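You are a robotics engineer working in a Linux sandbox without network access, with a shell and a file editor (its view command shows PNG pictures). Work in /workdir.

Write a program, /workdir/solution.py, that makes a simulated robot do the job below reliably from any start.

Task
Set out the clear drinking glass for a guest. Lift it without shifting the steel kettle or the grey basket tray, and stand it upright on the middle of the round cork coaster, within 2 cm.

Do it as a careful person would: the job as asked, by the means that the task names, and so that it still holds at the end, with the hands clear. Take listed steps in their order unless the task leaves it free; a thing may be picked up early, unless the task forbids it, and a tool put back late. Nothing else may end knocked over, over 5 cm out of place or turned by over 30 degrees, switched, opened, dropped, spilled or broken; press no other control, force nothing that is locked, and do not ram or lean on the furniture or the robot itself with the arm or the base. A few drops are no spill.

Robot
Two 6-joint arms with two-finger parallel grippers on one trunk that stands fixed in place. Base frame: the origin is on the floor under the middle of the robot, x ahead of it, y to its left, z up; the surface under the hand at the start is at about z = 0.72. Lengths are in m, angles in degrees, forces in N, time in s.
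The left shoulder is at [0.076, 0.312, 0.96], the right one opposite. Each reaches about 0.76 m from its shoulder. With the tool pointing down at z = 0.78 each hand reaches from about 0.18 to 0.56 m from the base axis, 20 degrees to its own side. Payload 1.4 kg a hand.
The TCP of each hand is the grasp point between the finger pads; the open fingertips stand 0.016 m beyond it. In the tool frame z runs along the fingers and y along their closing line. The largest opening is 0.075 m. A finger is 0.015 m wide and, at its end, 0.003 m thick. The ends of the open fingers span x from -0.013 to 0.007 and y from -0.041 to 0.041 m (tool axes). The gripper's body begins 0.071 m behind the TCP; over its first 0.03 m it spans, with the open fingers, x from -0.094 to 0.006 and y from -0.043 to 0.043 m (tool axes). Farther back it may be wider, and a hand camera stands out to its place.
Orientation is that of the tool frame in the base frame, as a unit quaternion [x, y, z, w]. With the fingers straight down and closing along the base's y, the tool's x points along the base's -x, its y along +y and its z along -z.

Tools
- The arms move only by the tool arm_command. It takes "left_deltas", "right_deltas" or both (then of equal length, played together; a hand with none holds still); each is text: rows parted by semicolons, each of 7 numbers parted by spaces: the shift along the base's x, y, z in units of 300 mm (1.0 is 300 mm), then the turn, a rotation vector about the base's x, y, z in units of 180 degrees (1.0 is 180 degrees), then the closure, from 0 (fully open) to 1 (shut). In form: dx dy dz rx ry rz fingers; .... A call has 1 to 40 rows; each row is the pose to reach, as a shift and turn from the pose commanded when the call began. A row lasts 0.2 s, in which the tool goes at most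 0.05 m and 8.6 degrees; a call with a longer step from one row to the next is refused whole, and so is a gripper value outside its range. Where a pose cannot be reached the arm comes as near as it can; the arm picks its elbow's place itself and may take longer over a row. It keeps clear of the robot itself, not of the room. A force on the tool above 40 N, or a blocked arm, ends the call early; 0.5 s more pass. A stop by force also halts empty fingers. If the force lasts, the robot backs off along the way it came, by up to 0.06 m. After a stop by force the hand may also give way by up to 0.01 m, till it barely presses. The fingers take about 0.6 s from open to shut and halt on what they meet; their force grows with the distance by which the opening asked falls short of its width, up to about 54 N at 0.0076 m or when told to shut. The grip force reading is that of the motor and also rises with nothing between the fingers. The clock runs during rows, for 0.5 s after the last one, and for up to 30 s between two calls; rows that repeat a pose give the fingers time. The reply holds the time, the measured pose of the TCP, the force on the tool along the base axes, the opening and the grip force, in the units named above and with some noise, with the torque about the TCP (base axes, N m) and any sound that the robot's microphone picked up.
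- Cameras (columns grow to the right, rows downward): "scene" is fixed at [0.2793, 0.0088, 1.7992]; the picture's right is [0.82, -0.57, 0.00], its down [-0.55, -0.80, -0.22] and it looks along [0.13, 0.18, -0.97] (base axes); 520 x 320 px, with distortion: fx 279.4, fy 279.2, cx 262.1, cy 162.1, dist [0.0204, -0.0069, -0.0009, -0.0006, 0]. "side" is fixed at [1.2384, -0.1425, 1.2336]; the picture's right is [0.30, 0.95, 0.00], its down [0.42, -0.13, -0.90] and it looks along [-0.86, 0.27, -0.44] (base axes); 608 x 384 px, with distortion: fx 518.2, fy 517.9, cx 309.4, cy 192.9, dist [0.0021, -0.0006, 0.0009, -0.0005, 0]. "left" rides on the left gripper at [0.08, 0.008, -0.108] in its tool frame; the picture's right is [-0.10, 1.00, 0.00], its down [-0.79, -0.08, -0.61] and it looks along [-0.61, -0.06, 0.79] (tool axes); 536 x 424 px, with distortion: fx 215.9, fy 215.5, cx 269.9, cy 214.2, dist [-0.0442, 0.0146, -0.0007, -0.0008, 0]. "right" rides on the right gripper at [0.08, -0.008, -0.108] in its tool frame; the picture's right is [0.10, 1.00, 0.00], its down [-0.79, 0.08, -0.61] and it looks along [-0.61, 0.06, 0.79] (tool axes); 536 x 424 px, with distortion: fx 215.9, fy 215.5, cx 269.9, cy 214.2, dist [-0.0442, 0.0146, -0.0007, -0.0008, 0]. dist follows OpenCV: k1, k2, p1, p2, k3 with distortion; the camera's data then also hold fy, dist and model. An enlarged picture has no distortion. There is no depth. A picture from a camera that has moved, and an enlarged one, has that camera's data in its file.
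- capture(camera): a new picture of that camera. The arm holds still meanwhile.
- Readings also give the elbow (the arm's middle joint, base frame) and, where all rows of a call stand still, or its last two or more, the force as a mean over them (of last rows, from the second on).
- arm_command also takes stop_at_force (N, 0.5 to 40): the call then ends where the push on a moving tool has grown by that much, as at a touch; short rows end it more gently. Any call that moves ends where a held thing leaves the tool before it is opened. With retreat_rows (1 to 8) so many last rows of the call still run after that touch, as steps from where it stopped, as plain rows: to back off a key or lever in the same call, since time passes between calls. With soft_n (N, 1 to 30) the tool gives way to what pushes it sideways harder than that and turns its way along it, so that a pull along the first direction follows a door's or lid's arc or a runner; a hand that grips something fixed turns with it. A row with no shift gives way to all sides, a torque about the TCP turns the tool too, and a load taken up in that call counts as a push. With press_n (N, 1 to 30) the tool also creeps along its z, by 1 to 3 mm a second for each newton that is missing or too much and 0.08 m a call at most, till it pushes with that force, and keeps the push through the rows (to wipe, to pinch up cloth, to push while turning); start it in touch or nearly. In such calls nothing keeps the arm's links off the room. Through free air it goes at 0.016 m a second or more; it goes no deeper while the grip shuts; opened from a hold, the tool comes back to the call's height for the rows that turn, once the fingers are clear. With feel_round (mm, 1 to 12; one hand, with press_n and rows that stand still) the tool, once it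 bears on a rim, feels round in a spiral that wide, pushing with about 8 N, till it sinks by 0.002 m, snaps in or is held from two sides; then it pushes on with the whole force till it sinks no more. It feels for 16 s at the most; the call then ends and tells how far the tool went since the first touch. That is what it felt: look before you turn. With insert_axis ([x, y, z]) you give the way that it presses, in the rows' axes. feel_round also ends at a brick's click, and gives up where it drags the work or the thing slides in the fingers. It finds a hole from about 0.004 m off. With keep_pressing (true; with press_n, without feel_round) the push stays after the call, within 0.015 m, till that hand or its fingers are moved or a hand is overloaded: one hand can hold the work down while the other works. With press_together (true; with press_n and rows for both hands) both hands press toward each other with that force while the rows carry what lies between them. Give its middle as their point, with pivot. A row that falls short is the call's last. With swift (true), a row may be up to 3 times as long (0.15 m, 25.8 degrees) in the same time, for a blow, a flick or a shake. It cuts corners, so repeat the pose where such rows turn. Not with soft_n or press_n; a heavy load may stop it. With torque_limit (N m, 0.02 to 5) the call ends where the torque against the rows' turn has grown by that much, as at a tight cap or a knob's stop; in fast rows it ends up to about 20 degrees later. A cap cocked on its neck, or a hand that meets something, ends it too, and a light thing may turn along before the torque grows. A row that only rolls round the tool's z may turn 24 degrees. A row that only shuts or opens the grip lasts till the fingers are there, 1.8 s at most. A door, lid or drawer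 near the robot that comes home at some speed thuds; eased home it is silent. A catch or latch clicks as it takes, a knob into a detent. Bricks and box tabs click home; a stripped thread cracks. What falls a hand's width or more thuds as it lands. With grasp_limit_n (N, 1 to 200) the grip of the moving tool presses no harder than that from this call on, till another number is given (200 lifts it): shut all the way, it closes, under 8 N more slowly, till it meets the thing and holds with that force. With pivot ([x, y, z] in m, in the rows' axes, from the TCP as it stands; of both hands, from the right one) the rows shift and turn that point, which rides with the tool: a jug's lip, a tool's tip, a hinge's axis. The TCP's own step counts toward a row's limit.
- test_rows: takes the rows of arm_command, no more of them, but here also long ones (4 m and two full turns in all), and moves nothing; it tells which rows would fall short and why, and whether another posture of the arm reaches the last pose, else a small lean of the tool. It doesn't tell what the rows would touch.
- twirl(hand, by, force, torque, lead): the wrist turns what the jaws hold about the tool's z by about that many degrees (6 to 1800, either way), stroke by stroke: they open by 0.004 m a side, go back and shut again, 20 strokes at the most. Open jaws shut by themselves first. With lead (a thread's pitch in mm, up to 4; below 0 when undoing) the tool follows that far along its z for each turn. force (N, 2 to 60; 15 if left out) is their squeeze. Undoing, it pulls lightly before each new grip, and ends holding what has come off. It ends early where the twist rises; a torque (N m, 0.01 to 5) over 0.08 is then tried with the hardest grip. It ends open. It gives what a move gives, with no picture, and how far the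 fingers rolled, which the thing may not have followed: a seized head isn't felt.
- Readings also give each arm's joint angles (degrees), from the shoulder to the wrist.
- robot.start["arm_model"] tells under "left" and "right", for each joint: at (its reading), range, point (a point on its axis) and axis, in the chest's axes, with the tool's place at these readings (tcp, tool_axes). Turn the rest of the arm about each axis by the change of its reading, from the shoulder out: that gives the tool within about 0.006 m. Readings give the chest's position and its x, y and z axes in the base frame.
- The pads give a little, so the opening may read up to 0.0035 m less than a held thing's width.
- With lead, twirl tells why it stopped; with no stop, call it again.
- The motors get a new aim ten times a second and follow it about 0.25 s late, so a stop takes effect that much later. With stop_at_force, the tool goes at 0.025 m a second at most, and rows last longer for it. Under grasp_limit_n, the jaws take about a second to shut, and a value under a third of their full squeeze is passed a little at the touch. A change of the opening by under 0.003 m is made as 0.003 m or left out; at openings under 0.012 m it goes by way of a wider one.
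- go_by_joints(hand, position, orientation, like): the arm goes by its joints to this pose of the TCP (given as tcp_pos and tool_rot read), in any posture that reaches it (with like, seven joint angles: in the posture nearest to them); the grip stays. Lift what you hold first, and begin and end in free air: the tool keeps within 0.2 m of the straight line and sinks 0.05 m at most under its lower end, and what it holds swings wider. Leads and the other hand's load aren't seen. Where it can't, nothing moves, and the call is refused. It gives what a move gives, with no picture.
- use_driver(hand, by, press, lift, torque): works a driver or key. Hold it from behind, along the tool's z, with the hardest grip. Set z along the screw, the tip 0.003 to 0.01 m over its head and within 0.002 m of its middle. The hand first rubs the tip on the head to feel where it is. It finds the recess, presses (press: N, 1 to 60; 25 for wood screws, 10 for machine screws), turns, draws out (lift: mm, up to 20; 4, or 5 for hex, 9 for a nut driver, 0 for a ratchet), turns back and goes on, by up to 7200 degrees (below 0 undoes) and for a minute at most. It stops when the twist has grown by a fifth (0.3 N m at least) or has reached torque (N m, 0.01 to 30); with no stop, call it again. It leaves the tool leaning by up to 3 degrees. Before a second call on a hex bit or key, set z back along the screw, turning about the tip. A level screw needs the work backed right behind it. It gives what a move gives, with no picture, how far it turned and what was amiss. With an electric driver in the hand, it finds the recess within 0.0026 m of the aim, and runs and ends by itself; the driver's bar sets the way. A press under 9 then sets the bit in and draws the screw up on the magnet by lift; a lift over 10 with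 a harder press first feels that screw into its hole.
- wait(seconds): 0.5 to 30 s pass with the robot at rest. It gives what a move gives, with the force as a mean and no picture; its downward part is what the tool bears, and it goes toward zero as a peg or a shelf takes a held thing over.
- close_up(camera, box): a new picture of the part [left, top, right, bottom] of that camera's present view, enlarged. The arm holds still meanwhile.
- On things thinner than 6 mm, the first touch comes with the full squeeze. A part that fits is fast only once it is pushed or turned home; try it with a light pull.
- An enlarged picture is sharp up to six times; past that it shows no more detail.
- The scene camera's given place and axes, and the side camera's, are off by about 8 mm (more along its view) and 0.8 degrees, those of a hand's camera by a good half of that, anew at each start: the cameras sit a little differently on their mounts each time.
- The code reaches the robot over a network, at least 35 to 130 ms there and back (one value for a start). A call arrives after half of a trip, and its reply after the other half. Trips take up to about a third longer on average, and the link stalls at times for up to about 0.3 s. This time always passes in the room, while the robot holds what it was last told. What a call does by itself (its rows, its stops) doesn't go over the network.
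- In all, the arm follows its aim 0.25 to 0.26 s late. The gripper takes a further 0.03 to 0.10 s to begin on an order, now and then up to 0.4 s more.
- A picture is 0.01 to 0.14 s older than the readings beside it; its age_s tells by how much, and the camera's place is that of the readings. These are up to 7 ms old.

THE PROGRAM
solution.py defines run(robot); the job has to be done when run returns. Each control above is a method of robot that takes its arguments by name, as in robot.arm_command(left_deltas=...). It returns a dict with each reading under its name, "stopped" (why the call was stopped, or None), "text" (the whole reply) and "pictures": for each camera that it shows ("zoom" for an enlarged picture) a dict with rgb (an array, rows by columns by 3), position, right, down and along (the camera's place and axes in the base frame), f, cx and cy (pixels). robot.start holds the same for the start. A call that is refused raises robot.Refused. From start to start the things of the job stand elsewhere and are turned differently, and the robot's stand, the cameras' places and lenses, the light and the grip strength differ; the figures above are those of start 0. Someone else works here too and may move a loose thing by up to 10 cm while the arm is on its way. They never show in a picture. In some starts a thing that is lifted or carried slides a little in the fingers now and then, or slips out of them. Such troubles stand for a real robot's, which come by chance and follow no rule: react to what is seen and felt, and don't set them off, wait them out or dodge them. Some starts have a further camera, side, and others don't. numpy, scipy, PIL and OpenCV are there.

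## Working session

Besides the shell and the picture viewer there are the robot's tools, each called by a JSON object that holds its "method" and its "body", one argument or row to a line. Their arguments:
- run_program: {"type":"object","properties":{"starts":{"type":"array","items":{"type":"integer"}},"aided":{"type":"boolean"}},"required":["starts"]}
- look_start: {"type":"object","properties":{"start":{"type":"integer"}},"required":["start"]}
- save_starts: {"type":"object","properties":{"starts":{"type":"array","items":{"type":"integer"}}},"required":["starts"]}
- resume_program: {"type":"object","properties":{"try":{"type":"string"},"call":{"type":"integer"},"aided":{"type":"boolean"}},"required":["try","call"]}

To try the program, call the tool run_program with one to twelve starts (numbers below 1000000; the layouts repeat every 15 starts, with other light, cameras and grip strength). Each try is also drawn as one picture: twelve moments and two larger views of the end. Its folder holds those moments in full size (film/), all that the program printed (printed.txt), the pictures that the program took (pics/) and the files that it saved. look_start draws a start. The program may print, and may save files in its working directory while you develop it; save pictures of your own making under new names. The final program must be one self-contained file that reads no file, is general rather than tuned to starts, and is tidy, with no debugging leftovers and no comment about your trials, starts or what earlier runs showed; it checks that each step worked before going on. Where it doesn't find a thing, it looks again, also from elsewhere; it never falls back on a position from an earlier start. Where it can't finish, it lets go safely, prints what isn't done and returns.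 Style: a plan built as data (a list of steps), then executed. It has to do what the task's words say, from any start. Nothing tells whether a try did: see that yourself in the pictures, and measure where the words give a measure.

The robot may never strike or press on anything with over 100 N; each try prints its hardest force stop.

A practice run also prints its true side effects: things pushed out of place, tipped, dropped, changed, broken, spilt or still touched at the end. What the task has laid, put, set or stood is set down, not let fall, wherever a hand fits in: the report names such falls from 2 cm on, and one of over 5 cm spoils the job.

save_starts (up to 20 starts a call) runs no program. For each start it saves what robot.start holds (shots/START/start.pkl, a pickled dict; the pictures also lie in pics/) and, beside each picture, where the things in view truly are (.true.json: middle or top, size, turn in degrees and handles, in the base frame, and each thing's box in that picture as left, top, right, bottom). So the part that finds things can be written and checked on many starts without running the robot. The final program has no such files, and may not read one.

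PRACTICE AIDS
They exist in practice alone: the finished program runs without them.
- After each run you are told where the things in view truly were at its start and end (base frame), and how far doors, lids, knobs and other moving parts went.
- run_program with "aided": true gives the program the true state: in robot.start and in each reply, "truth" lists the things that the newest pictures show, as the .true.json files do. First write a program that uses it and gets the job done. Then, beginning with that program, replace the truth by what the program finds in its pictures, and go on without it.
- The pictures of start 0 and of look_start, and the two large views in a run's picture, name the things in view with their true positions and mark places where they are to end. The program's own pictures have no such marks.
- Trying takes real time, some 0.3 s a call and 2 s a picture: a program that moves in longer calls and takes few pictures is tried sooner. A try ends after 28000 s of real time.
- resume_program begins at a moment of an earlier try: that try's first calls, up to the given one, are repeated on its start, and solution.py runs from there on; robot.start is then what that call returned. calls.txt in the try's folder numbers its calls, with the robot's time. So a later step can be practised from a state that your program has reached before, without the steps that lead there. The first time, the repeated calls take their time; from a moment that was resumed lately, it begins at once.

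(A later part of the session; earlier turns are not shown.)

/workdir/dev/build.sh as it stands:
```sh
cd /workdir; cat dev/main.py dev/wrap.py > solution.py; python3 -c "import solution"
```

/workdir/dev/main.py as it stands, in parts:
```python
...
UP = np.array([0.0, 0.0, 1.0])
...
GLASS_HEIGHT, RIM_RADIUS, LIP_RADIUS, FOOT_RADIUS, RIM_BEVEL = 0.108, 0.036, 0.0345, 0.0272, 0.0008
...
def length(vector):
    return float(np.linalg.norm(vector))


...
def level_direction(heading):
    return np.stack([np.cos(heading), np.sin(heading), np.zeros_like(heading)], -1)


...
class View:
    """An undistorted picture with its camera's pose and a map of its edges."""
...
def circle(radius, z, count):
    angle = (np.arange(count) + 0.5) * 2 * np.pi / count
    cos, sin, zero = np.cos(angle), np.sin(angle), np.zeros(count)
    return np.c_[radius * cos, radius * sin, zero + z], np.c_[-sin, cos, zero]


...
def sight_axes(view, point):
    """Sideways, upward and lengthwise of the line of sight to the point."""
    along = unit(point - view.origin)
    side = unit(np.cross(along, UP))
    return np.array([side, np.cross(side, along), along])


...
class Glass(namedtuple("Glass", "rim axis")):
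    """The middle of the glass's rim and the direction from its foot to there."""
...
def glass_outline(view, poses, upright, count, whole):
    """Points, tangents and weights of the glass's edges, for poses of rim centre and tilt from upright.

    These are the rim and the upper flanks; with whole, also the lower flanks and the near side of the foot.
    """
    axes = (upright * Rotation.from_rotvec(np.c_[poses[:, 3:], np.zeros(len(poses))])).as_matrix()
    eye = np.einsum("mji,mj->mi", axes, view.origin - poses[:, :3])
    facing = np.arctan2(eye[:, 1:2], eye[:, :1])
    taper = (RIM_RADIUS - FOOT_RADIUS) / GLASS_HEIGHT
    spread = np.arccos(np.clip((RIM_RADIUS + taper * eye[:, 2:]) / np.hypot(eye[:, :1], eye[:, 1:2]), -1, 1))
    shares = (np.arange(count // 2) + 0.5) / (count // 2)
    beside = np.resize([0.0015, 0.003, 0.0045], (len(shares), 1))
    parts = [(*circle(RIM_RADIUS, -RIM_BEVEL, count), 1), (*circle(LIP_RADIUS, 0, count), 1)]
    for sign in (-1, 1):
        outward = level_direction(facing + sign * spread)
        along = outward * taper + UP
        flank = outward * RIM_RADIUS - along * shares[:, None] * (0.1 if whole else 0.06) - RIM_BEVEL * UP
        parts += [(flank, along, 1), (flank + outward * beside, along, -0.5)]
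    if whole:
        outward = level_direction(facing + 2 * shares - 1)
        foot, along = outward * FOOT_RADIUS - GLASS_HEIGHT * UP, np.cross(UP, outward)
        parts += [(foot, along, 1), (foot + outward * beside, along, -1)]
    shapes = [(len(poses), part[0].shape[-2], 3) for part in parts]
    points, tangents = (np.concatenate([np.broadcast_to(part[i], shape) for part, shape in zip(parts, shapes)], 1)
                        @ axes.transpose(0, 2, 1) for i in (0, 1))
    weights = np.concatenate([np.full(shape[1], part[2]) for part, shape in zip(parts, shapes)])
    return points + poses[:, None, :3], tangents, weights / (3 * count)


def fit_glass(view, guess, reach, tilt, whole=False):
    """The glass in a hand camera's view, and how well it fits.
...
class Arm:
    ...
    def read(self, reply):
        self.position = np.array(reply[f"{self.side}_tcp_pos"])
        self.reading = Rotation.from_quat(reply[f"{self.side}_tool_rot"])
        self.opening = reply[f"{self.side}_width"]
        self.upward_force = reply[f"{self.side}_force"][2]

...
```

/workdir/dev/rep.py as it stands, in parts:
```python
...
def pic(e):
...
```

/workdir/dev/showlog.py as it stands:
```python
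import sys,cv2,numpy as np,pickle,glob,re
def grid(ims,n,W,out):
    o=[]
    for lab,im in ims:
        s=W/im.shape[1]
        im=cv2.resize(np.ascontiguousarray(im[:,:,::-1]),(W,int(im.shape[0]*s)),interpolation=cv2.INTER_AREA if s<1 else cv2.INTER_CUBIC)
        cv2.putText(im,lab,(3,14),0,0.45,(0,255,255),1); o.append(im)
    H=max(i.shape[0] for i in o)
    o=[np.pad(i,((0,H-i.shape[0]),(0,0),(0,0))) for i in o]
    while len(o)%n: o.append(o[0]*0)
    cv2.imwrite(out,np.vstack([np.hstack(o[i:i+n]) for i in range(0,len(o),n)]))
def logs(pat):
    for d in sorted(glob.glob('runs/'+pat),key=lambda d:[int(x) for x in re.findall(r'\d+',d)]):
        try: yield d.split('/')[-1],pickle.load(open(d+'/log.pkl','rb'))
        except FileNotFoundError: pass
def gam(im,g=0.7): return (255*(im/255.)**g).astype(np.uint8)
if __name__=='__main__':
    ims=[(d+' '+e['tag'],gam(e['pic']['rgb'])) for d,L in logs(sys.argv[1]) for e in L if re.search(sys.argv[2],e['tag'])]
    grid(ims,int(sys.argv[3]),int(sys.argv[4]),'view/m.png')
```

{"method": "run_program", "body": {
  "starts": [100,101,102,103,104,105,106,107,108,109,110,111]
}}

```text
start 100: the program ran to its end; ended at 73 s after 52 calls; force stops 0; side effects: none; picture: runs/013_start100/film.png
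truly, at the start (base frame, m): drinking glass middle [0.518, 0.121, 0.777], turned -35.0 degrees; coaster top [0.421, -0.182, 0.726], turned -12.0 degrees; steel kettle middle [0.673, 0.154, 0.814], turned -28.0 degrees; coaster middle [0.421, -0.182, 0.723], turned -12.0 degrees; left zip lip middle [0.498, 0.017, 0.726], turned -41.0 degrees; middle zip lip middle [0.543, -0.022, 0.726], turned -41.0 degrees; right zip lip middle [0.588, -0.061, 0.726], turned -41.0 degrees; clear zip bag middle [0.584, 0.025, 0.729]; paper napkin middle [0.582, 0.022, 0.725], its own corners [[0.513, 0.028, 0.724], [0.607, -0.043, 0.725], [0.652, 0.016, 0.725], [0.557, 0.087, 0.725]], 100% lying open; paper napkin middle [0.592, 0.025, 0.724], its own corners [[0.524, 0.041, 0.724], [0.608, -0.043, 0.724], [0.66, 0.01, 0.724], [0.576, 0.093, 0.724]], 100% lying open; grey basket tray middle [0.613, 0.103, 0.754], turned -41.0 degrees; kettle lid middle [0.656, 0.163, 0.899], turned to -0.0 degrees (shut 0.0, open 82.0)
truly, at the end (base frame, m): drinking glass middle [0.425, -0.191, 0.78], turned -68.0 degrees; coaster top [0.421, -0.182, 0.726], turned -12.0 degrees; steel kettle middle [0.673, 0.154, 0.814], turned -28.0 degrees
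truly, parts that move: kettle lid turns from 0 (shut) to 82 (open) degrees: -0 at the start, -0 to -0 on the way, -0 at the end; kettle switch turns from 0 (shut) to 14 (open) degrees: 0 at the start, 0 to 0 on the way, 0 at the end
Done: the glass stands on the coaster, about 11 mm from its middle.

start 101: the program ran to its end; ended at 277 s after 187 calls; force stops 0; side effects: none; picture: runs/013_start101/film.png
truly, at the start (base frame, m): drinking glass middle [0.589, 0.121, 0.777], turned -35.0 degrees; coaster top [0.449, -0.17, 0.726], turned 117.0 degrees; steel kettle middle [0.743, 0.154, 0.814], turned -28.0 degrees; coaster middle [0.449, -0.17, 0.723], turned 117.0 degrees; left zip lip middle [0.569, 0.017, 0.726], turned -41.0 degrees; middle zip lip middle [0.613, -0.022, 0.726], turned -41.0 degrees; right zip lip middle [0.658, -0.061, 0.726], turned -41.0 degrees; clear zip bag middle [0.655, 0.025, 0.729]; paper napkin middle [0.653, 0.022, 0.725], its own corners [[0.584, 0.028, 0.724], [0.678, -0.043, 0.725], [0.722, 0.016, 0.725], [0.628, 0.087, 0.725]], 100% lying open; paper napkin middle [0.663, 0.025, 0.724], its own corners [[0.595, 0.041, 0.724], [0.678, -0.043, 0.724], [0.731, 0.01, 0.724], [0.647, 0.093, 0.724]], 100% lying open
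truly, at the end (base frame, m): drinking glass middle [0.452, -0.179, 0.78], turned -67.0 degrees; coaster top [0.449, -0.171, 0.726], turned 117.0 degrees; steel kettle middle [0.743, 0.154, 0.814], turned -28.0 degrees
truly, parts that move: kettle lid turns from 0 (shut) to 82 (open) degrees: -0 at the start, -0 to -0 on the way, -0 at the end; kettle switch turns from 0 (shut) to 14 (open) degrees: 0 at the start, 0 to 0 on the way, 0 at the end
Could not put the fingers round the glass: the glass does not stand where it was seen.
Could not put the fingers round the glass: the glass does not stand where it was seen.
Could not put the fingers round the glass: the glass does not stand where it was seen.
Could not put the fingers round the glass: the glass does not stand where it was seen.
Could not put the fingers round the glass: the glass does not stand where it was seen.
Could not put the fingers round the glass: the glass does not stand where it was seen.
Could not put the fingers round the glass: the glass does not stand where it was seen.
Done: the glass stands on the coaster, about 9 mm from its middle.

start 102: the program ran to its end; ended at 80 s after 58 calls; force stops 0; side effects: none; picture: runs/013_start102/film.png
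truly, at the start (base frame, m): drinking glass middle [0.589, 0.122, 0.777], turned -35.0 degrees; coaster top [0.483, -0.08, 0.726], turned -150.0 degrees; steel kettle middle [0.743, 0.154, 0.814], turned -28.0 degrees; coaster middle [0.483, -0.08, 0.723], turned -150.0 degrees; kettle lid middle [0.726, 0.163, 0.899], turned to -0.0 degrees (shut 0.0, open 82.0); grey basket tray middle [0.684, 0.103, 0.754], turned -40.0 degrees; middle zip lip middle [0.614, -0.022, 0.726], turned -41.0 degrees; clear zip bag middle [0.655, 0.025, 0.729]; paper napkin middle [0.653, 0.022, 0.725], its own corners [[0.584, 0.028, 0.724], [0.678, -0.043, 0.725], [0.722, 0.016, 0.725], [0.628, 0.087, 0.725]], 100% lying open; paper napkin middle [0.663, 0.025, 0.724], its own corners [[0.595, 0.041, 0.724], [0.678, -0.042, 0.724], [0.731, 0.01, 0.724], [0.647, 0.093, 0.724]], 100% lying open
truly, at the end (base frame, m): drinking glass middle [0.485, -0.083, 0.78], turned -62.0 degrees; coaster top [0.484, -0.08, 0.726], turned -150.0 degrees; steel kettle middle [0.743, 0.154, 0.814], turned -28.0 degrees
truly, parts that move: kettle lid turns from 0 (shut) to 82 (open) degrees: -0 at the start, -0 to -0 on the way, -0 at the end; kettle switch turns from 0 (shut) to 14 (open) degrees: 0 at the start, 0 to 0 on the way, 0 at the end
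Done: the glass stands on the coaster, about 4 mm from its middle.

start 103: the program ran to its end; ended at 78 s after 59 calls; force stops 0; side effects: none; picture: runs/013_start103/film.png
truly, at the start (base frame, m): drinking glass middle [0.553, 0.157, 0.777], turned -35.0 degrees; coaster top [0.385, -0.13, 0.726], turned 0.0 degrees; steel kettle middle [0.708, 0.189, 0.814], turned -28.0 degrees; left zip lip middle [0.533, 0.052, 0.726], turned -41.0 degrees; coaster middle [0.385, -0.13, 0.723], turned 0.0 degrees; kettle lid middle [0.691, 0.198, 0.899], turned to -0.0 degrees (shut 0.0, open 82.0); grey basket tray middle [0.648, 0.138, 0.754], turned -40.0 degrees; middle zip lip middle [0.578, 0.013, 0.726], turned -41.0 degrees; clear zip bag middle [0.619, 0.061, 0.729]; paper napkin middle [0.617, 0.062, 0.724], its own corners [[0.548, 0.07, 0.724], [0.64, -0.004, 0.724], [0.686, 0.053, 0.724], [0.595, 0.127, 0.724]], 100% lying open; paper napkin middle [0.618, 0.057, 0.725], its own corners [[0.548, 0.063, 0.724], [0.643, -0.008, 0.725], [0.687, 0.051, 0.725], [0.593, 0.122, 0.725]], 100% lying open; paper napkin middle [0.627, 0.061, 0.724], its own corners [[0.559, 0.076, 0.724], [0.643, -0.007, 0.724], [0.695, 0.045, 0.724], [0.612, 0.129, 0.724]], 100% lying open; kettle switch middle [0.777, 0.153, 0.905], turned to 0.0 degrees (shut 0.0, open 14.0)
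truly, at the end (base frame, m): drinking glass middle [0.389, -0.134, 0.78], turned -84.0 degrees; coaster top [0.386, -0.132, 0.726], turned 1.0 degrees; steel kettle middle [0.708, 0.189, 0.814], turned -28.0 degrees
truly, parts that move: kettle lid turns from 0 (shut) to 82 (open) degrees: -0 at the start, -0 to -0 on the way, -0 at the end; kettle switch turns from 0 (shut) to 14 (open) degrees: 0 at the start, 0 to 0 on the way, 0 at the end
Done: the glass stands on the coaster, about 3 mm from its middle.

start 104: the program ran to its end; ended at 126 s after 95 calls; force stops 0; side effects: none; picture: runs/013_start104/film.png
truly, at the start (base frame, m): drinking glass middle [0.589, 0.121, 0.777], turned -35.0 degrees; coaster top [0.556, -0.204, 0.726], turned -124.0 degrees; steel kettle middle [0.743, 0.154, 0.814], turned -28.0 degrees; coaster middle [0.556, -0.204, 0.723], turned -124.0 degrees; middle zip lip middle [0.613, -0.022, 0.726], turned -41.0 degrees; clear zip bag middle [0.655, 0.025, 0.729]; paper napkin middle [0.653, 0.022, 0.725], its own corners [[0.584, 0.028, 0.724], [0.678, -0.043, 0.725], [0.722, 0.016, 0.725], [0.628, 0.087, 0.725]], 100% lying open; paper napkin middle [0.663, 0.025, 0.724], its own corners [[0.595, 0.041, 0.724], [0.678, -0.043, 0.724], [0.731, 0.01, 0.724], [0.647, 0.093, 0.724]], 100% lying open
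truly, at the end (base frame, m): drinking glass middle [0.566, -0.204, 0.78], turned -75.0 degrees; coaster top [0.559, -0.204, 0.726], turned -124.0 degrees; steel kettle middle [0.743, 0.154, 0.814], turned -28.0 degrees
truly, parts that move: kettle lid turns from 0 (shut) to 82 (open) degrees: -0 at the start, -0 to -0 on the way, -0 at the end; kettle switch turns from 0 (shut) to 14 (open) degrees: 0 at the start, 0 to 0 on the way, 0 at the end
Done: the glass stands on the coaster, about 8 mm from its middle.

start 105: the program ran to its end; ended at 74 s after 53 calls; force stops 0; side effects: none; picture: runs/013_start105/film.png
truly, at the start (base frame, m): drinking glass middle [0.589, 0.121, 0.777], turned -35.0 degrees; coaster top [0.455, -0.117, 0.726], turned -77.0 degrees; steel kettle middle [0.743, 0.154, 0.814], turned -28.0 degrees; coaster middle [0.455, -0.117, 0.723], turned -77.0 degrees; left zip lip middle [0.569, 0.017, 0.726], turned -41.0 degrees; middle zip lip middle [0.613, -0.022, 0.726], turned -41.0 degrees; right zip lip middle [0.658, -0.061, 0.726], turned -41.0 degrees; clear zip bag middle [0.655, 0.025, 0.729]; paper napkin middle [0.653, 0.022, 0.725], its own corners [[0.584, 0.028, 0.724], [0.678, -0.043, 0.725], [0.722, 0.016, 0.725], [0.628, 0.087, 0.725]], 100% lying open; paper napkin middle [0.663, 0.025, 0.724], its own corners [[0.595, 0.041, 0.724], [0.678, -0.043, 0.724], [0.731, 0.01, 0.724], [0.647, 0.093, 0.724]], 100% lying open; grey basket tray middle [0.684, 0.103, 0.754], turned -41.0 degrees
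truly, at the end (base frame, m): drinking glass middle [0.455, -0.119, 0.78], turned -65.0 degrees; coaster top [0.455, -0.117, 0.726], turned -77.0 degrees; steel kettle middle [0.743, 0.154, 0.814], turned -28.0 degrees
truly, parts that move: kettle lid turns from 0 (shut) to 82 (open) degrees: -0 at the start, -0 to -0 on the way, -0 at the end; kettle switch turns from 0 (shut) to 14 (open) degrees: 0 at the start, 0 to 0 on the way, 0 at the end
Done: the glass stands on the coaster, about 3 mm from its middle.

start 106: the program ran to its end; ended at 131 s after 98 calls; force stops 0; side effects: none; picture: runs/013_start106/film.png
truly, at the start (base frame, m): drinking glass middle [0.624, 0.086, 0.777], turned -35.0 degrees; coaster top [0.617, -0.234, 0.726], turned 101.0 degrees; steel kettle middle [0.779, 0.118, 0.814], turned -28.0 degrees; coaster middle [0.617, -0.234, 0.723], turned 101.0 degrees; left zip lip middle [0.604, -0.019, 0.726], turned -41.0 degrees; middle zip lip middle [0.649, -0.058, 0.726], turned -41.0 degrees
truly, at the end (base frame, m): drinking glass middle [0.624, -0.235, 0.78], turned -73.0 degrees; coaster top [0.618, -0.234, 0.726], turned 101.0 degrees; steel kettle middle [0.779, 0.118, 0.814], turned -28.0 degrees
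truly, parts that move: kettle lid turns from 0 (shut) to 82 (open) degrees: -0 at the start, -0 to -0 on the way, -0 at the end; kettle switch turns from 0 (shut) to 14 (open) degrees: 0 at the start, 0 to 0 on the way, 0 at the end
Done: the glass stands on the coaster, about 8 mm from its middle.

start 107: the program ran to its end; ended at 142 s after 109 calls; force stops 0; side effects: none; picture: runs/013_start107/film.png
truly, at the start (base frame, m): drinking glass middle [0.589, 0.121, 0.777], turned -35.0 degrees; coaster top [0.486, -0.192, 0.726], turned 16.0 degrees; steel kettle middle [0.743, 0.154, 0.814], turned -28.0 degrees; coaster middle [0.486, -0.192, 0.723], turned 16.0 degrees; middle zip lip middle [0.613, -0.022, 0.726], turned -41.0 degrees; left zip lip middle [0.569, 0.017, 0.726], turned -41.0 degrees; right zip lip middle [0.658, -0.061, 0.726], turned -41.0 degrees; clear zip bag middle [0.655, 0.025, 0.729]; paper napkin middle [0.653, 0.022, 0.725], its own corners [[0.584, 0.028, 0.724], [0.678, -0.043, 0.725], [0.722, 0.016, 0.725], [0.628, 0.087, 0.725]], 100% lying open; paper napkin middle [0.663, 0.025, 0.724], its own corners [[0.595, 0.041, 0.724], [0.678, -0.043, 0.724], [0.731, 0.01, 0.724], [0.647, 0.093, 0.724]], 100% lying open
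truly, at the end (base frame, m): drinking glass middle [0.486, -0.194, 0.78], turned -72.0 degrees; coaster top [0.488, -0.192, 0.726], turned 16.0 degrees; steel kettle middle [0.743, 0.154, 0.814], turned -28.0 degrees
truly, parts that move: kettle lid turns from 0 (shut) to 82 (open) degrees: -0 at the start, -0 to -0 on the way, -0 at the end; kettle switch turns from 0 (shut) to 14 (open) degrees: 0 at the start, 0 to 0 on the way, 0 at the end
Done: the glass stands on the coaster, about 4 mm from its middle.

start 108: the program ran to its end; ended at 109 s after 80 calls; force stops 0; side effects: none; picture: runs/013_start108/film.png
truly, at the start (base frame, m): drinking glass middle [0.589, 0.122, 0.777], turned -35.0 degrees; coaster top [0.432, -0.056, 0.726], turned 126.0 degrees; steel kettle middle [0.743, 0.154, 0.814], turned -28.0 degrees; coaster middle [0.432, -0.056, 0.723], turned 126.0 degrees; left zip lip middle [0.569, 0.017, 0.726], turned -41.0 degrees; middle zip lip middle [0.614, -0.022, 0.726], turned -41.0 degrees; kettle lid middle [0.726, 0.163, 0.899], turned to -0.0 degrees (shut 0.0, open 82.0); clear zip bag middle [0.655, 0.025, 0.729]; paper napkin middle [0.653, 0.026, 0.724], its own corners [[0.584, 0.034, 0.724], [0.675, -0.04, 0.724], [0.722, 0.018, 0.724], [0.63, 0.092, 0.724]], 100% lying open; grey basket tray middle [0.684, 0.103, 0.754], turned -40.0 degrees; paper napkin middle [0.653, 0.022, 0.725], its own corners [[0.584, 0.028, 0.724], [0.678, -0.043, 0.725], [0.722, 0.016, 0.725], [0.628, 0.087, 0.725]], 100% lying open
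truly, at the end (base frame, m): drinking glass middle [0.433, -0.057, 0.78], turned -97.0 degrees; coaster top [0.433, -0.057, 0.726], turned 126.0 degrees; steel kettle middle [0.743, 0.154, 0.814], turned -28.0 degrees
truly, parts that move: kettle lid turns from 0 (shut) to 82 (open) degrees: -0 at the start, -0 to -0 on the way, -0 at the end; kettle switch turns from 0 (shut) to 14 (open) degrees: 0 at the start, 0 to 0 on the way, 0 at the end
Could not keep a firm hold: the glass has slid down in the fingers.
Could not line the glass up: the left arm was stopped (stopped in row 4 (left hand): the held thing left the tool; the commanded pose is now the measured one).
Done: the glass stands on the coaster, about 1 mm from its middle.

start 109: the program ran to its end; ended at 76 s after 56 calls; force stops 0; side effects: none; picture: runs/013_start109/film.png
truly, at the start (base frame, m): drinking glass middle [0.589, 0.121, 0.777], turned -35.0 degrees; coaster top [0.433, -0.109, 0.726], turned -74.0 degrees; steel kettle middle [0.743, 0.154, 0.814], turned -28.0 degrees; coaster middle [0.433, -0.109, 0.723], turned -74.0 degrees; middle zip lip middle [0.613, -0.022, 0.726], turned -41.0 degrees; clear zip bag middle [0.655, 0.025, 0.729]; paper napkin middle [0.653, 0.022, 0.725], its own corners [[0.584, 0.028, 0.724], [0.678, -0.043, 0.725], [0.722, 0.016, 0.725], [0.628, 0.087, 0.725]], 100% lying open; paper napkin middle [0.663, 0.025, 0.724], its own corners [[0.595, 0.041, 0.724], [0.678, -0.043, 0.724], [0.731, 0.01, 0.724], [0.647, 0.093, 0.724]], 100% lying open; grey basket tray middle [0.684, 0.103, 0.754], turned -41.0 degrees
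truly, at the end (base frame, m): drinking glass middle [0.435, -0.113, 0.78], turned -66.0 degrees; coaster top [0.434, -0.111, 0.726], turned -74.0 degrees; steel kettle middle [0.743, 0.154, 0.814], turned -28.0 degrees
truly, parts that move: kettle lid turns from 0 (shut) to 82 (open) degrees: -0 at the start, -0 to -0 on the way, -0 at the end; kettle switch turns from 0 (shut) to 14 (open) degrees: 0 at the start, 0 to 0 on the way, 0 at the end
Done: the glass stands on the coaster, about 5 mm from its middle.

start 110: the program ran to its end; ended at 131 s after 95 calls; force stops 0; side effects: none; picture: runs/013_start110/film.png
truly, at the start (base frame, m): drinking glass middle [0.589, 0.121, 0.777], turned -35.0 degrees; coaster top [0.548, -0.275, 0.726], turned -131.0 degrees; steel kettle middle [0.743, 0.154, 0.814], turned -28.0 degrees; coaster middle [0.548, -0.275, 0.723], turned -131.0 degrees; left zip lip middle [0.569, 0.017, 0.726], turned -41.0 degrees; middle zip lip middle [0.613, -0.022, 0.726], turned -41.0 degrees; clear zip bag middle [0.655, 0.025, 0.729]; paper napkin middle [0.653, 0.022, 0.725], its own corners [[0.584, 0.028, 0.724], [0.678, -0.043, 0.725], [0.722, 0.016, 0.725], [0.628, 0.087, 0.725]], 100% lying open; paper napkin middle [0.663, 0.025, 0.724], its own corners [[0.595, 0.041, 0.724], [0.678, -0.043, 0.724], [0.731, 0.01, 0.724], [0.647, 0.093, 0.724]], 100% lying open
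truly, at the end (base frame, m): drinking glass middle [0.554, -0.276, 0.78], turned -83.0 degrees; coaster top [0.55, -0.275, 0.726], turned -131.0 degrees; steel kettle middle [0.743, 0.154, 0.814], turned -28.0 degrees
truly, parts that move: kettle lid turns from 0 (shut) to 82 (open) degrees: -0 at the start, -0 to -0 on the way, -0 at the end; kettle switch turns from 0 (shut) to 14 (open) degrees: 0 at the start, 0 to 0 on the way, 0 at the end
Done: the glass stands on the coaster, about 5 mm from its middle.

start 111: the program ran to its end; ended at 72 s after 56 calls; force stops 0; side effects: none; picture: runs/013_start111/film.png
truly, at the start (base frame, m): drinking glass middle [0.552, -0.331, 0.777], turned -80.0 degrees; coaster top [0.282, -0.387, 0.726], turned -1.0 degrees; steel kettle middle [0.684, -0.417, 0.814], turned -73.0 degrees; coaster middle [0.282, -0.387, 0.723], turned -1.0 degrees; left zip lip middle [0.464, -0.39, 0.726], turned -86.0 degrees; middle zip lip middle [0.468, -0.45, 0.726], turned -86.0 degrees; right zip lip middle [0.472, -0.509, 0.726], turned -86.0 degrees; clear zip bag middle [0.531, -0.445, 0.729]; paper napkin middle [0.527, -0.447, 0.725], its own corners [[0.482, -0.393, 0.724], [0.499, -0.51, 0.725], [0.572, -0.5, 0.725], [0.555, -0.383, 0.725]], 100% lying open; paper napkin middle [0.53, -0.443, 0.724], its own corners [[0.487, -0.389, 0.724], [0.499, -0.506, 0.724], [0.573, -0.498, 0.724], [0.56, -0.381, 0.724]], 100% lying open; paper napkin middle [0.536, -0.451, 0.724], its own corners [[0.499, -0.392, 0.724], [0.499, -0.51, 0.724], [0.573, -0.51, 0.724], [0.573, -0.392, 0.724]], 100% lying open; kettle lid middle [0.679, -0.399, 0.899], turned to -0.0 degrees (shut 0.0, open 82.0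); grey basket tray middle [0.606, -0.411, 0.754], turned -86.0 degrees; kettle switch middle [0.707, -0.491, 0.905], turned to 0.0 degrees (shut 0.0, open 14.0)
truly, at the end (base frame, m): drinking glass middle [0.281, -0.39, 0.78], turned -134.0 degrees; coaster top [0.283, -0.388, 0.726], turned 0.0 degrees; steel kettle middle [0.684, -0.417, 0.814], turned -73.0 degrees; coaster middle [0.283, -0.388, 0.723], turned 0.0 degrees; middle zip lip middle [0.468, -0.45, 0.726], turned -86.0 degrees; middle bag zip middle [0.468, -0.45, 0.724], turned -86.0 degrees; right zip lip middle [0.472, -0.509, 0.726], turned -86.0 degrees; left zip lip middle [0.464, -0.39, 0.726], turned -86.0 degrees; left bag zip middle [0.464, -0.39, 0.724], turned -86.0 degrees; clear zip bag middle [0.531, -0.445, 0.729]; paper napkin middle [0.527, -0.447, 0.725], its own corners [[0.482, -0.393, 0.724], [0.499, -0.51, 0.725], [0.572, -0.5, 0.725], [0.555, -0.383, 0.725]], 100% lying open; paper napkin middle [0.53, -0.443, 0.724], its own corners [[0.487, -0.389, 0.724], [0.499, -0.506, 0.724], [0.573, -0.498, 0.724], [0.56, -0.381, 0.724]], 100% lying open; paper napkin middle [0.536, -0.451, 0.724], its own corners [[0.499, -0.392, 0.724], [0.499, -0.51, 0.724], [0.573, -0.51, 0.724], [0.573, -0.392, 0.724]], 100% lying open
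truly, parts that move: kettle lid turns from 0 (shut) to 82 (open) degrees: -0 at the start, -0 to -0 on the way, -0 at the end; kettle switch turns from 0 (shut) to 14 (open) degrees: 0 at the start, 0 to 0 on the way, 0 at the end
Done: the glass stands on the coaster, about 1 mm from its middle.
```

```bash
cd /workdir; python3 dev/rep.py '013_start101' '^(straddle|approach/see)' | head -34 | cut -c1-170; python3 - <<'E'
import sys; sys.path.insert(0,'dev')
from rep import *
for d,L in logs('013_start101'):
    E=[e for e in L if e['kind']=='fit_glass' and e['where'].startswith(('straddle','approach'))]
    print([round(float(e['out'][1]),2) for e in E])
    ims=[(f"{e['where'][:8]} {e['out'][1]:.2f}",pic(e)) for e in E[:12]]
    grid(ims,4,400,'view/m.png')
E
```

```text
   fit_glass 0.60 rim[588.6, 116.6, 826.6] rel[97.4, 8.2, -107.7] lean[0.8, 0.9] slack[0.0, 0.0, 0.0]
   fit_glass 0.52 rim[593.5, 122.4, 829.1] rel[38.2, 9.4, -44.2] lean[-0.1, -0.7] slack[-0.7, -0.8, 0.4]
14 straddle l d[4.9, 7.7, -19.4] r[0.0, 0.0, 0.0] -> [560.3, 135.3, 853.1] F[0.0, -1.1, 2.3] w0.0749 g0.2 
   fit_glass 0.53 rim[592.9, 121.7, 829.1] rel[35.7, -2.1, -24.3] lean[-0.4, 0.1] slack[-0.2, -0.7, -0.1]
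16 straddle l d[-1.1, -1.8, -34.6] r[0.0, 0.0, 0.0] -> [559.8, 135.1, 818.8] F[-0.8, 0.4, 1.2] w0.0749 g0.0 
   fit_glass 0.49 rim[593.8, 120.9, 829.3] rel[37.1, -2.3, 10.2] lean[0.3, -0.1] slack[-0.3, -0.3, -0.0]
18 straddle l d[17.3, -8.3, -10.6] r[0.0, 0.0, 0.0] -> [575.1, 128.6, 804.9] F[-4.7, 1.3, 0.6] w0.0749 g0.0 
   fit_glass 0.43 rim[594.2, 119.0, 831.2] rel[21.4, -2.6, 25.8] lean[-2.0, -0.0] slack[-0.2, -0.5, -0.1]
20 straddle l d[3.2, -3.8, 4.1] r[0.0, 0.0, 0.0] -> [579.7, 126.0, 809.9] F[-4.3, 2.0, 1.3] w0.0749 g0.1 
   fit_glass 0.59 rim[595.1, 117.9, 829.9] rel[17.4, -2.2, 19.6] lean[0.9, -0.0] slack[-0.2, 1.4, -0.1]
22 straddle l d[15.4, -7.6, -10.1] r[0.0, 0.0, 0.0] -> [594.2, 118.6, 799.3] F[-4.8, 3.0, 0.7] w0.0749 g0.0 
   fit_glass 0.29 rim[594.2, 119.1, 831.1] rel[0.3, 0.5, 31.1] lean[0.3, -0.4] slack[-0.2, 0.5, -0.1]
   fit_glass 0.61 rim[587.3, 117.0, 825.8] rel[100.2, 7.0, -109.4] lean[1.5, 0.9] slack[-0.2, 0.5, -0.1]
   fit_glass 0.51 rim[594.0, 122.4, 828.8] rel[36.3, 7.0, -47.1] lean[-0.4, -0.8] slack[-1.0, -1.0, 0.3]
35 straddle l d[2.0, 6.0, -22.4] r[0.0, 0.0, 0.0] -> [559.3, 132.9, 853.1] F[-0.6, -1.2, 1.2] w0.0749 g0.0 
   fit_glass 0.51 rim[593.6, 122.0, 829.1] rel[36.3, 0.6, -24.5] lean[-0.3, 0.1] slack[-0.4, -0.5, -0.3]
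37 straddle l d[0.3, 0.6, -34.7] r[0.0, 0.0, 0.0] -> [559.4, 133.9, 817.4] F[-0.9, -0.2, 1.5] w0.0749 g0.0 
   fit_glass 0.52 rim[596.4, 119.9, 828.8] rel[39.6, -1.0, 11.0] lean[0.3, -0.2] slack[-0.4, -0.2, -0.2]
39 straddle l d[20.1, -7.9, -9.8] r[0.0, 0.0, 0.0] -> [578.6, 127.4, 804.5] F[-5.3, 1.4, 1.0] w0.0749 g0.1 
   fit_glass 0.36 rim[595.2, 120.7, 831.2] rel[18.2, -0.5, 26.2] lean[-2.1, 0.0] slack[-0.3, -0.5, -0.4]
41 straddle l d[17.9, -6.7, -4.5] r[0.0, 0.0, 0.0] -> [596.6, 121.1, 800.6] F[-5.1, 1.8, 0.9] w0.0749 g0.1 
   fit_glass 0.29 rim[595.5, 120.8, 831.5] rel[-0.9, -0.3, 30.7] lean[-0.1, -0.5] slack[-0.3, 1.6, -0.4]
   fit_glass 0.61 rim[586.3, 117.8, 823.5] rel[98.7, 5.6, -111.7] lean[2.5, 0.9] slack[-0.3, 1.6, -0.4]
   fit_glass 0.51 rim[594.3, 122.6, 828.7] rel[35.1, 7.3, -46.3] lean[-0.3, -0.7] slack[-1.1, -0.9, 0.1]
54 straddle l d[1.1, 6.8, -21.6] r[0.0, 0.0, 0.0] -> [559.0, 132.4, 851.0] F[0.4, -0.6, 1.6] w0.0749 g0.1 
   fit_glass 0.53 rim[593.8, 121.9, 828.7] rel[36.4, 1.3, -22.6] lean[-0.4, -0.0] slack[-0.6, -0.5, -0.4]
56 straddle l d[0.6, 1.1, -32.9] r[0.0, 0.0, 0.0] -> [560.7, 132.9, 819.0] F[0.0, -0.6, 1.5] w0.0749 g0.2 
   fit_glass 0.51 rim[596.2, 120.1, 829.0] rel[37.8, -0.6, 9.3] lean[0.3, -0.1] slack[-0.6, -0.1, -0.5]
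58 straddle l d[18.5, -6.8, -11.5] r[0.0, 0.0, 0.0] -> [577.3, 127.9, 805.6] F[-5.1, 2.0, 1.1] w0.0749 g0.0 
   fit_glass 0.38 rim[595.7, 121.1, 830.8] rel[19.8, -0.6, 25.0] lean[-2.1, 0.0] slack[-0.5, -0.5, -0.6]
60 straddle l d[19.4, -7.1, -5.8] r[0.0, 0.0, 0.0] -> [597.3, 120.8, 800.6] F[-5.6, 1.7, 0.8] w0.0749 g0.1 
   fit_glass 0.28 rim[595.5, 120.8, 831.4] rel[-1.3, -0.0, 30.4] lean[0.1, -0.2] slack[-0.5, 1.6, -0.6]
   fit_glass 0.61 rim[586.2, 118.7, 823.7] rel[98.1, 7.3, -110.8] lean[2.5, 0.9] slack[-0.5, 1.6, -0.6]
   fit_glass 0.52 rim[593.9, 122.7, 829.1] rel[35.2, 10.3, -44.3] lean[-0.2, -0.7] slack[-1.3, -0.8, -0.1]
[0.6, 0.52, 0.53, 0.49, 0.43, 0.59, 0.29, 0.61, 0.51, 0.51, 0.52, 0.36, 0.29, 0.61, 0.51, 0.53, 0.51, 0.38, 0.28, 0.61, 0.52, 0.53, 0.52, 0.36, 0.29, 0.61, 0.52, 0.53, 0.49, 0.32, 0.61, 0.51, 0.54, 0.53, 0.47, 0.31, 0.61, 0.53, 0.51, 0.51, 0.39, 0.29, 0.61, 0.52, 0.51, 0.53, 0.51, 0.57]Exception ignored on flushing sys.stdout:
BrokenPipeError: [Errno 32] Broken pipe
```

View /workdir/view/m.png

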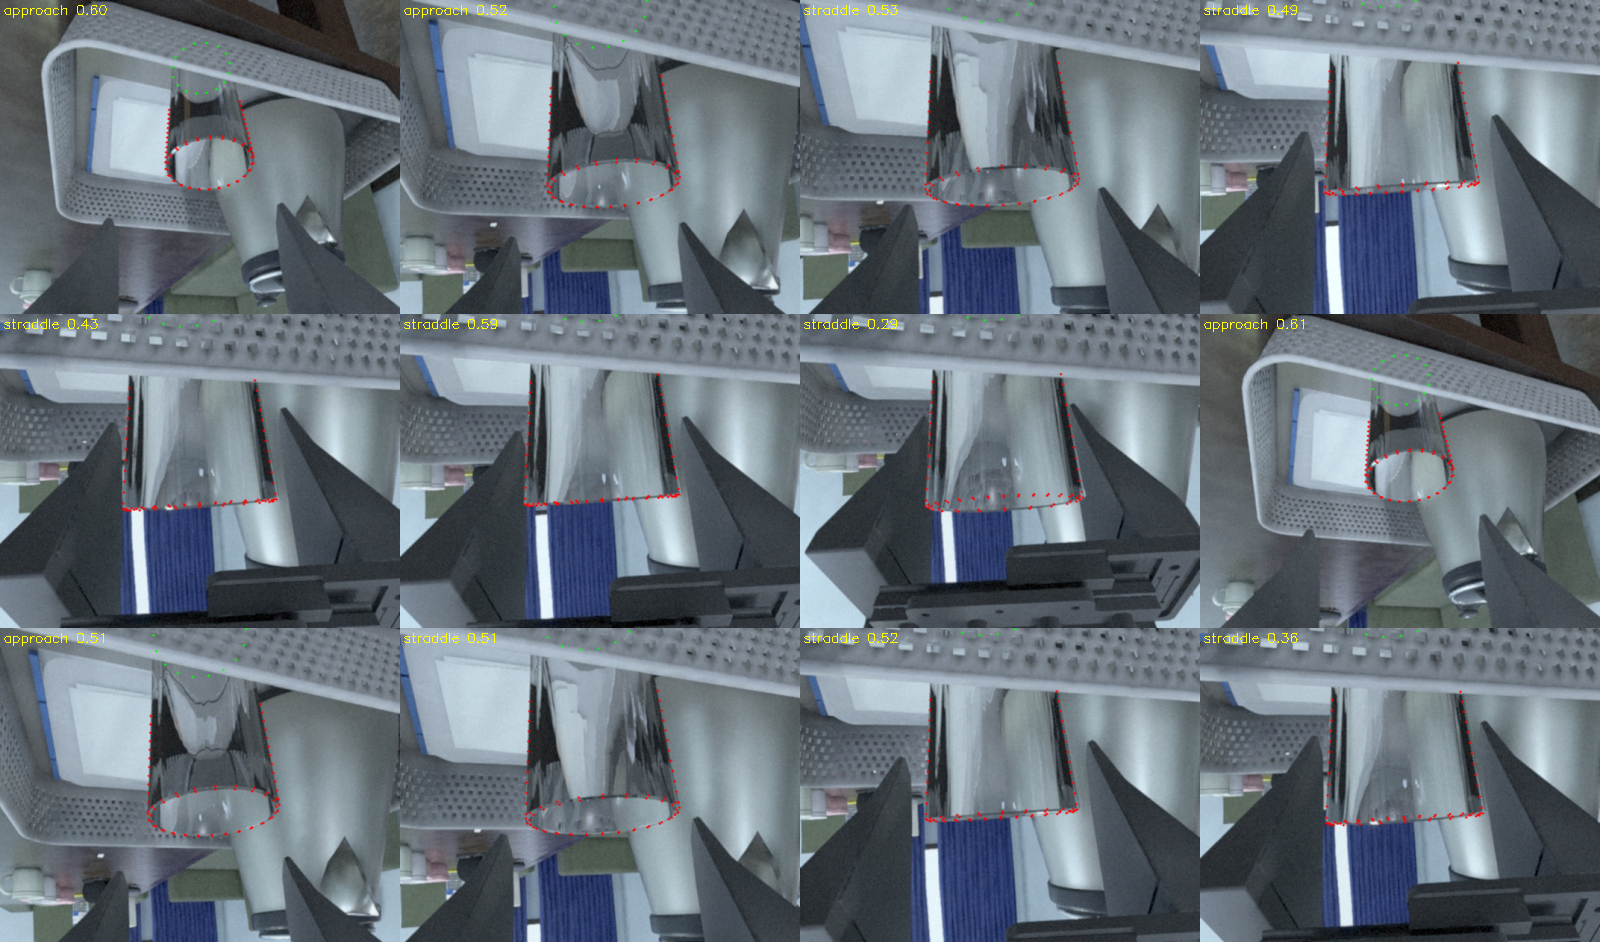

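```bash
cd /workdir; python3 - <<'E'
s=open('dev/main.py').read()
def rep(a,b):
    global s
    assert s.count(a)==1,a
    s=s.replace(a,b)
rep('''    parts = [(*circle(RIM_RADIUS, -RIM_BEVEL, count), 1), (*circle(LIP_RADIUS, 0, count), 1)]
''','''    in_sight = np.where(eye[:, 2:] > 0, np.pi, np.pi / 2)    # from beneath, only the rim's near half shows
    outward = level_direction(facing + in_sight * np.linspace(-1, 1, count))
    along = np.cross(UP, outward)
    parts = [(outward * RIM_RADIUS - RIM_BEVEL * UP, along, 1), (outward * LIP_RADIUS, along, 1)]
''')
rep('''    shapes = [(len(poses), part[0].shape[-2], 3) for part in parts]
    points, tangents = (np.concatenate([np.broadcast_to(part[i], shape) for part, shape in zip(parts, shapes)], 1)
                        @ axes.transpose(0, 2, 1) for i in (0, 1))
    weights = np.concatenate([np.full(shape[1], part[2]) for part, shape in zip(parts, shapes)])
    return points + poses[:, None, :3], tangents, weights / (3 * count)
''','''    points = np.concatenate([curve for curve, _, _ in parts], 1)
    tangents = np.concatenate([np.broadcast_to(along, curve.shape) for curve, along, _ in parts], 1)
    weights = np.concatenate([np.full(curve.shape[1], weight) for curve, _, weight in parts])
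    back = axes.transpose(0, 2, 1)
    return points @ back + poses[:, None, :3], tangents @ back, weights / (3 * count)
''')
open('dev/main.py','w').write(s)
E
cat > dev/t11.py <<'E'
import sys; sys.path.insert(0,'dev')
from rep import *
from multiprocessing import Pool
def work(a):
    d,e=a; v=View(e['args'][0]); g=Glass(*e['args'][1])
    (rim,ax),sc=fit_glass(v,g,*e['args'][2:],**e['kw'])
    s=sight_axes(v,rim); u=np.cross(UP,s[0])
    o=e['out'][0]
    return d,e['where'][:14],np.max(e['args'][2]),e['out'][1],sc,1000*length(rim-o[0]),np.degrees(ax@u),np.degrees(o[1]@u),1000*((v.origin-rim)@ax)
if __name__=='__main__':
    J=[(d,e) for d,L in logs(sys.argv[1]) for e in L if e['kind']=='fit_glass' and re.search(sys.argv[2],e['where'])]
    R=Pool(4).map(work,J); pickle.dump(R,open('/tmp/R.pkl','wb'))
    for r in R:
        if len(sys.argv)>3 or abs(r[6]-r[7])>1.2 or r[5]>3 or r[4]<0.4: print(r[0][9:],r[1],r[2],'old %.2f new %.2f moved %.1f lean new %.1f old %.1f eye %.0f'%r[3:])
    print(len(R))
E
time python3 dev/t11.py '013*' '^(straddle|approach|let_go)'
```

```text
101 straddle/see_s 0.004 old 0.43 new 0.53 moved 1.5 lean new -0.2 old -2.0 eye -7
101 straddle/see_s 0.004 old 0.36 new 0.53 moved 1.4 lean new -0.2 old -2.1 eye -8
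101 straddle/see_s 0.004 old 0.38 new 0.54 moved 1.4 lean new -0.2 old -2.1 eye -8
101 straddle/see_s 0.004 old 0.36 new 0.52 moved 1.2 lean new -0.3 old -2.2 eye -8
101 straddle/see_s 0.004 old 0.29 new 0.49 moved 1.2 lean new 0.9 old -0.4 eye -11
101 straddle/see_s 0.004 old 0.47 new 0.54 moved 1.2 lean new -0.6 old -1.9 eye -5
101 straddle/see_s 0.004 old 0.31 new 0.51 moved 0.9 lean new 0.4 old -0.8 eye -9
101 straddle/see_s 0.004 old 0.39 new 0.52 moved 1.2 lean new -0.5 old -2.3 eye -7
110 approach/see_s 0.06 old 0.58 new 0.58 moved 0.8 lean new 0.9 old 2.5 eye 160
172
real	0m46.474s
user	1m25.385s
sys	0m5.490s
```

```bash
cd /workdir; python3 dev/rep.py '013_start108' '^(grip|lift|rise|carry|line_up)' | head -24 | cut -c1-200
```

```text
22 grip l d[0.0, 0.0, 0.0] r[0.0, 0.0, 0.0] -> [595.9, 116.2, 809.9] F[-4.5, 0.7, 1.1] w0.0672 g50.8 
   fit_glass 0.49 rim[591.7, 117.7, 839.3] rel[-4.5, -0.3, 29.2] lean[-0.3, -0.2] slack[-1.1, 4.3, 0.6]
   fit_glass 0.48 rim[591.8, 117.6, 839.3] rel[-4.5, -0.3, 29.2] lean[-0.3, -0.2] slack[-1.1, 4.3, 0.6]
24 lift l d[6.2, -2.1, 50.0] r[-0.9, -2.6, 0.0] -> [590.7, 118.2, 830.9] F[0.1, -0.1, -4.7] w0.0692 g50.6 
   fit_glass 0.15 rim[588.3, 114.6, 861.3] rel[-1.2, -4.4, 30.2] lean[1.0, 1.0] slack[-1.1, 4.3, 0.6]
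   fit_glass 0.53 rim[588.9, 118.1, 841.4] rel[-1.8, -0.9, 10.3] lean[-1.2, 4.7] slack[-1.1, 4.3, 0.6]
26 line_up/bring l d[3.2, 1.4, 9.8] r[4.9, -0.4, 0.5] -> [609.1, 115.4, 865.6] F[-3.0, 1.1, -1.2] w0.0 g39.5 stopped in row 4 (left hand): the held thing left the tool; the commanded pose is now the m
46 grip l d[0.0, 0.0, 0.0] r[0.0, 0.0, 0.0] -> [594.8, 125.4, 811.1] F[-4.8, 2.1, 1.2] w0.0676 g51.2 
   fit_glass 0.41 rim[593.4, 125.8, 838.7] rel[-1.7, -0.3, 27.3] lean[-0.2, -0.0] slack[-1.2, 4.3, 0.6]
   fit_glass 0.40 rim[593.5, 125.8, 838.7] rel[-1.7, -0.3, 27.3] lean[-0.2, 0.0] slack[-1.2, 4.3, 0.6]
48 lift l d[6.2, -2.0, 50.0] r[-0.9, -2.6, -0.0] -> [591.7, 126.9, 834.9] F[6.0, -1.2, -3.9] w0.0674 g50.6 
   fit_glass 0.49 rim[589.9, 127.4, 862.3] rel[-2.2, -0.4, 27.4] lean[1.0, -0.2] slack[-1.2, 4.3, 0.6]
   fit_glass 0.49 rim[589.8, 127.5, 862.3] rel[-2.2, -0.4, 27.4] lean[1.0, -0.2] slack[-1.2, 4.3, 0.6]
50 rise_in_place/rise/bring l d[3.4, -1.4, 16.4] r[-0.5, -0.9, 0.3] -> [594.9, 125.4, 849.0] F[0.2, -0.1, -4.6] w0.0674 g51.1 
   fit_glass 0.54 rim[592.2, 125.7, 876.5] rel[-2.6, -0.4, 27.4] lean[0.6, -0.2] slack[-1.2, 4.3, 0.6]
   fit_glass 0.53 rim[592.2, 125.7, 876.5] rel[-2.6, -0.3, 27.4] lean[0.6, -0.2] slack[-1.2, 4.3, 0.6]
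52 rise_in_place/rise/bring l d[0.9, 0.4, 57.3] r[-0.4, -0.5, 0.4] -> [600.9, 124.1, 911.2] F[3.9, -0.7, -2.5] w0.0674 g50.6 
   fit_glass 0.59 rim[598.1, 125.0, 938.9] rel[-3.3, -0.2, 27.5] lean[-0.8, -0.1] slack[-1.2, 4.3, 0.6]
   fit_glass 0.59 rim[598.1, 125.0, 938.8] rel[-3.3, -0.3, 27.5] lean[-0.8, -0.1] slack[-1.2, 4.3, 0.6]
54 carry/travel/bring l d[-161.1, -184.5, -5.2] r[0.3, 0.7, -25.4] -> [438.9, -58.0, 907.6] F[4.3, -4.0, -1.8] w0.0662 g44.6 
   fit_glass 0.57 rim[434.4, -53.8, 936.6] rel[-6.0, -0.1, 28.7] lean[-1.2, -1.3] slack[-1.2, 4.3, 0.6]
   fit_glass 0.59 rim[434.3, -53.8, 936.7] rel[-6.1, -0.1, 28.7] lean[-1.3, -1.3] slack[-1.2, 4.3, 0.6]
   fit_coaster 0.29 [429.4, -65.0, 736.3]
57 line_up/bring l d[-5.9, -11.4, -55.5] r[-0.1, 1.8, -1.7] -> [434.7, -69.6, 863.7] F[-0.5, 1.4, -0.8] w0.0662 g44.6 
```

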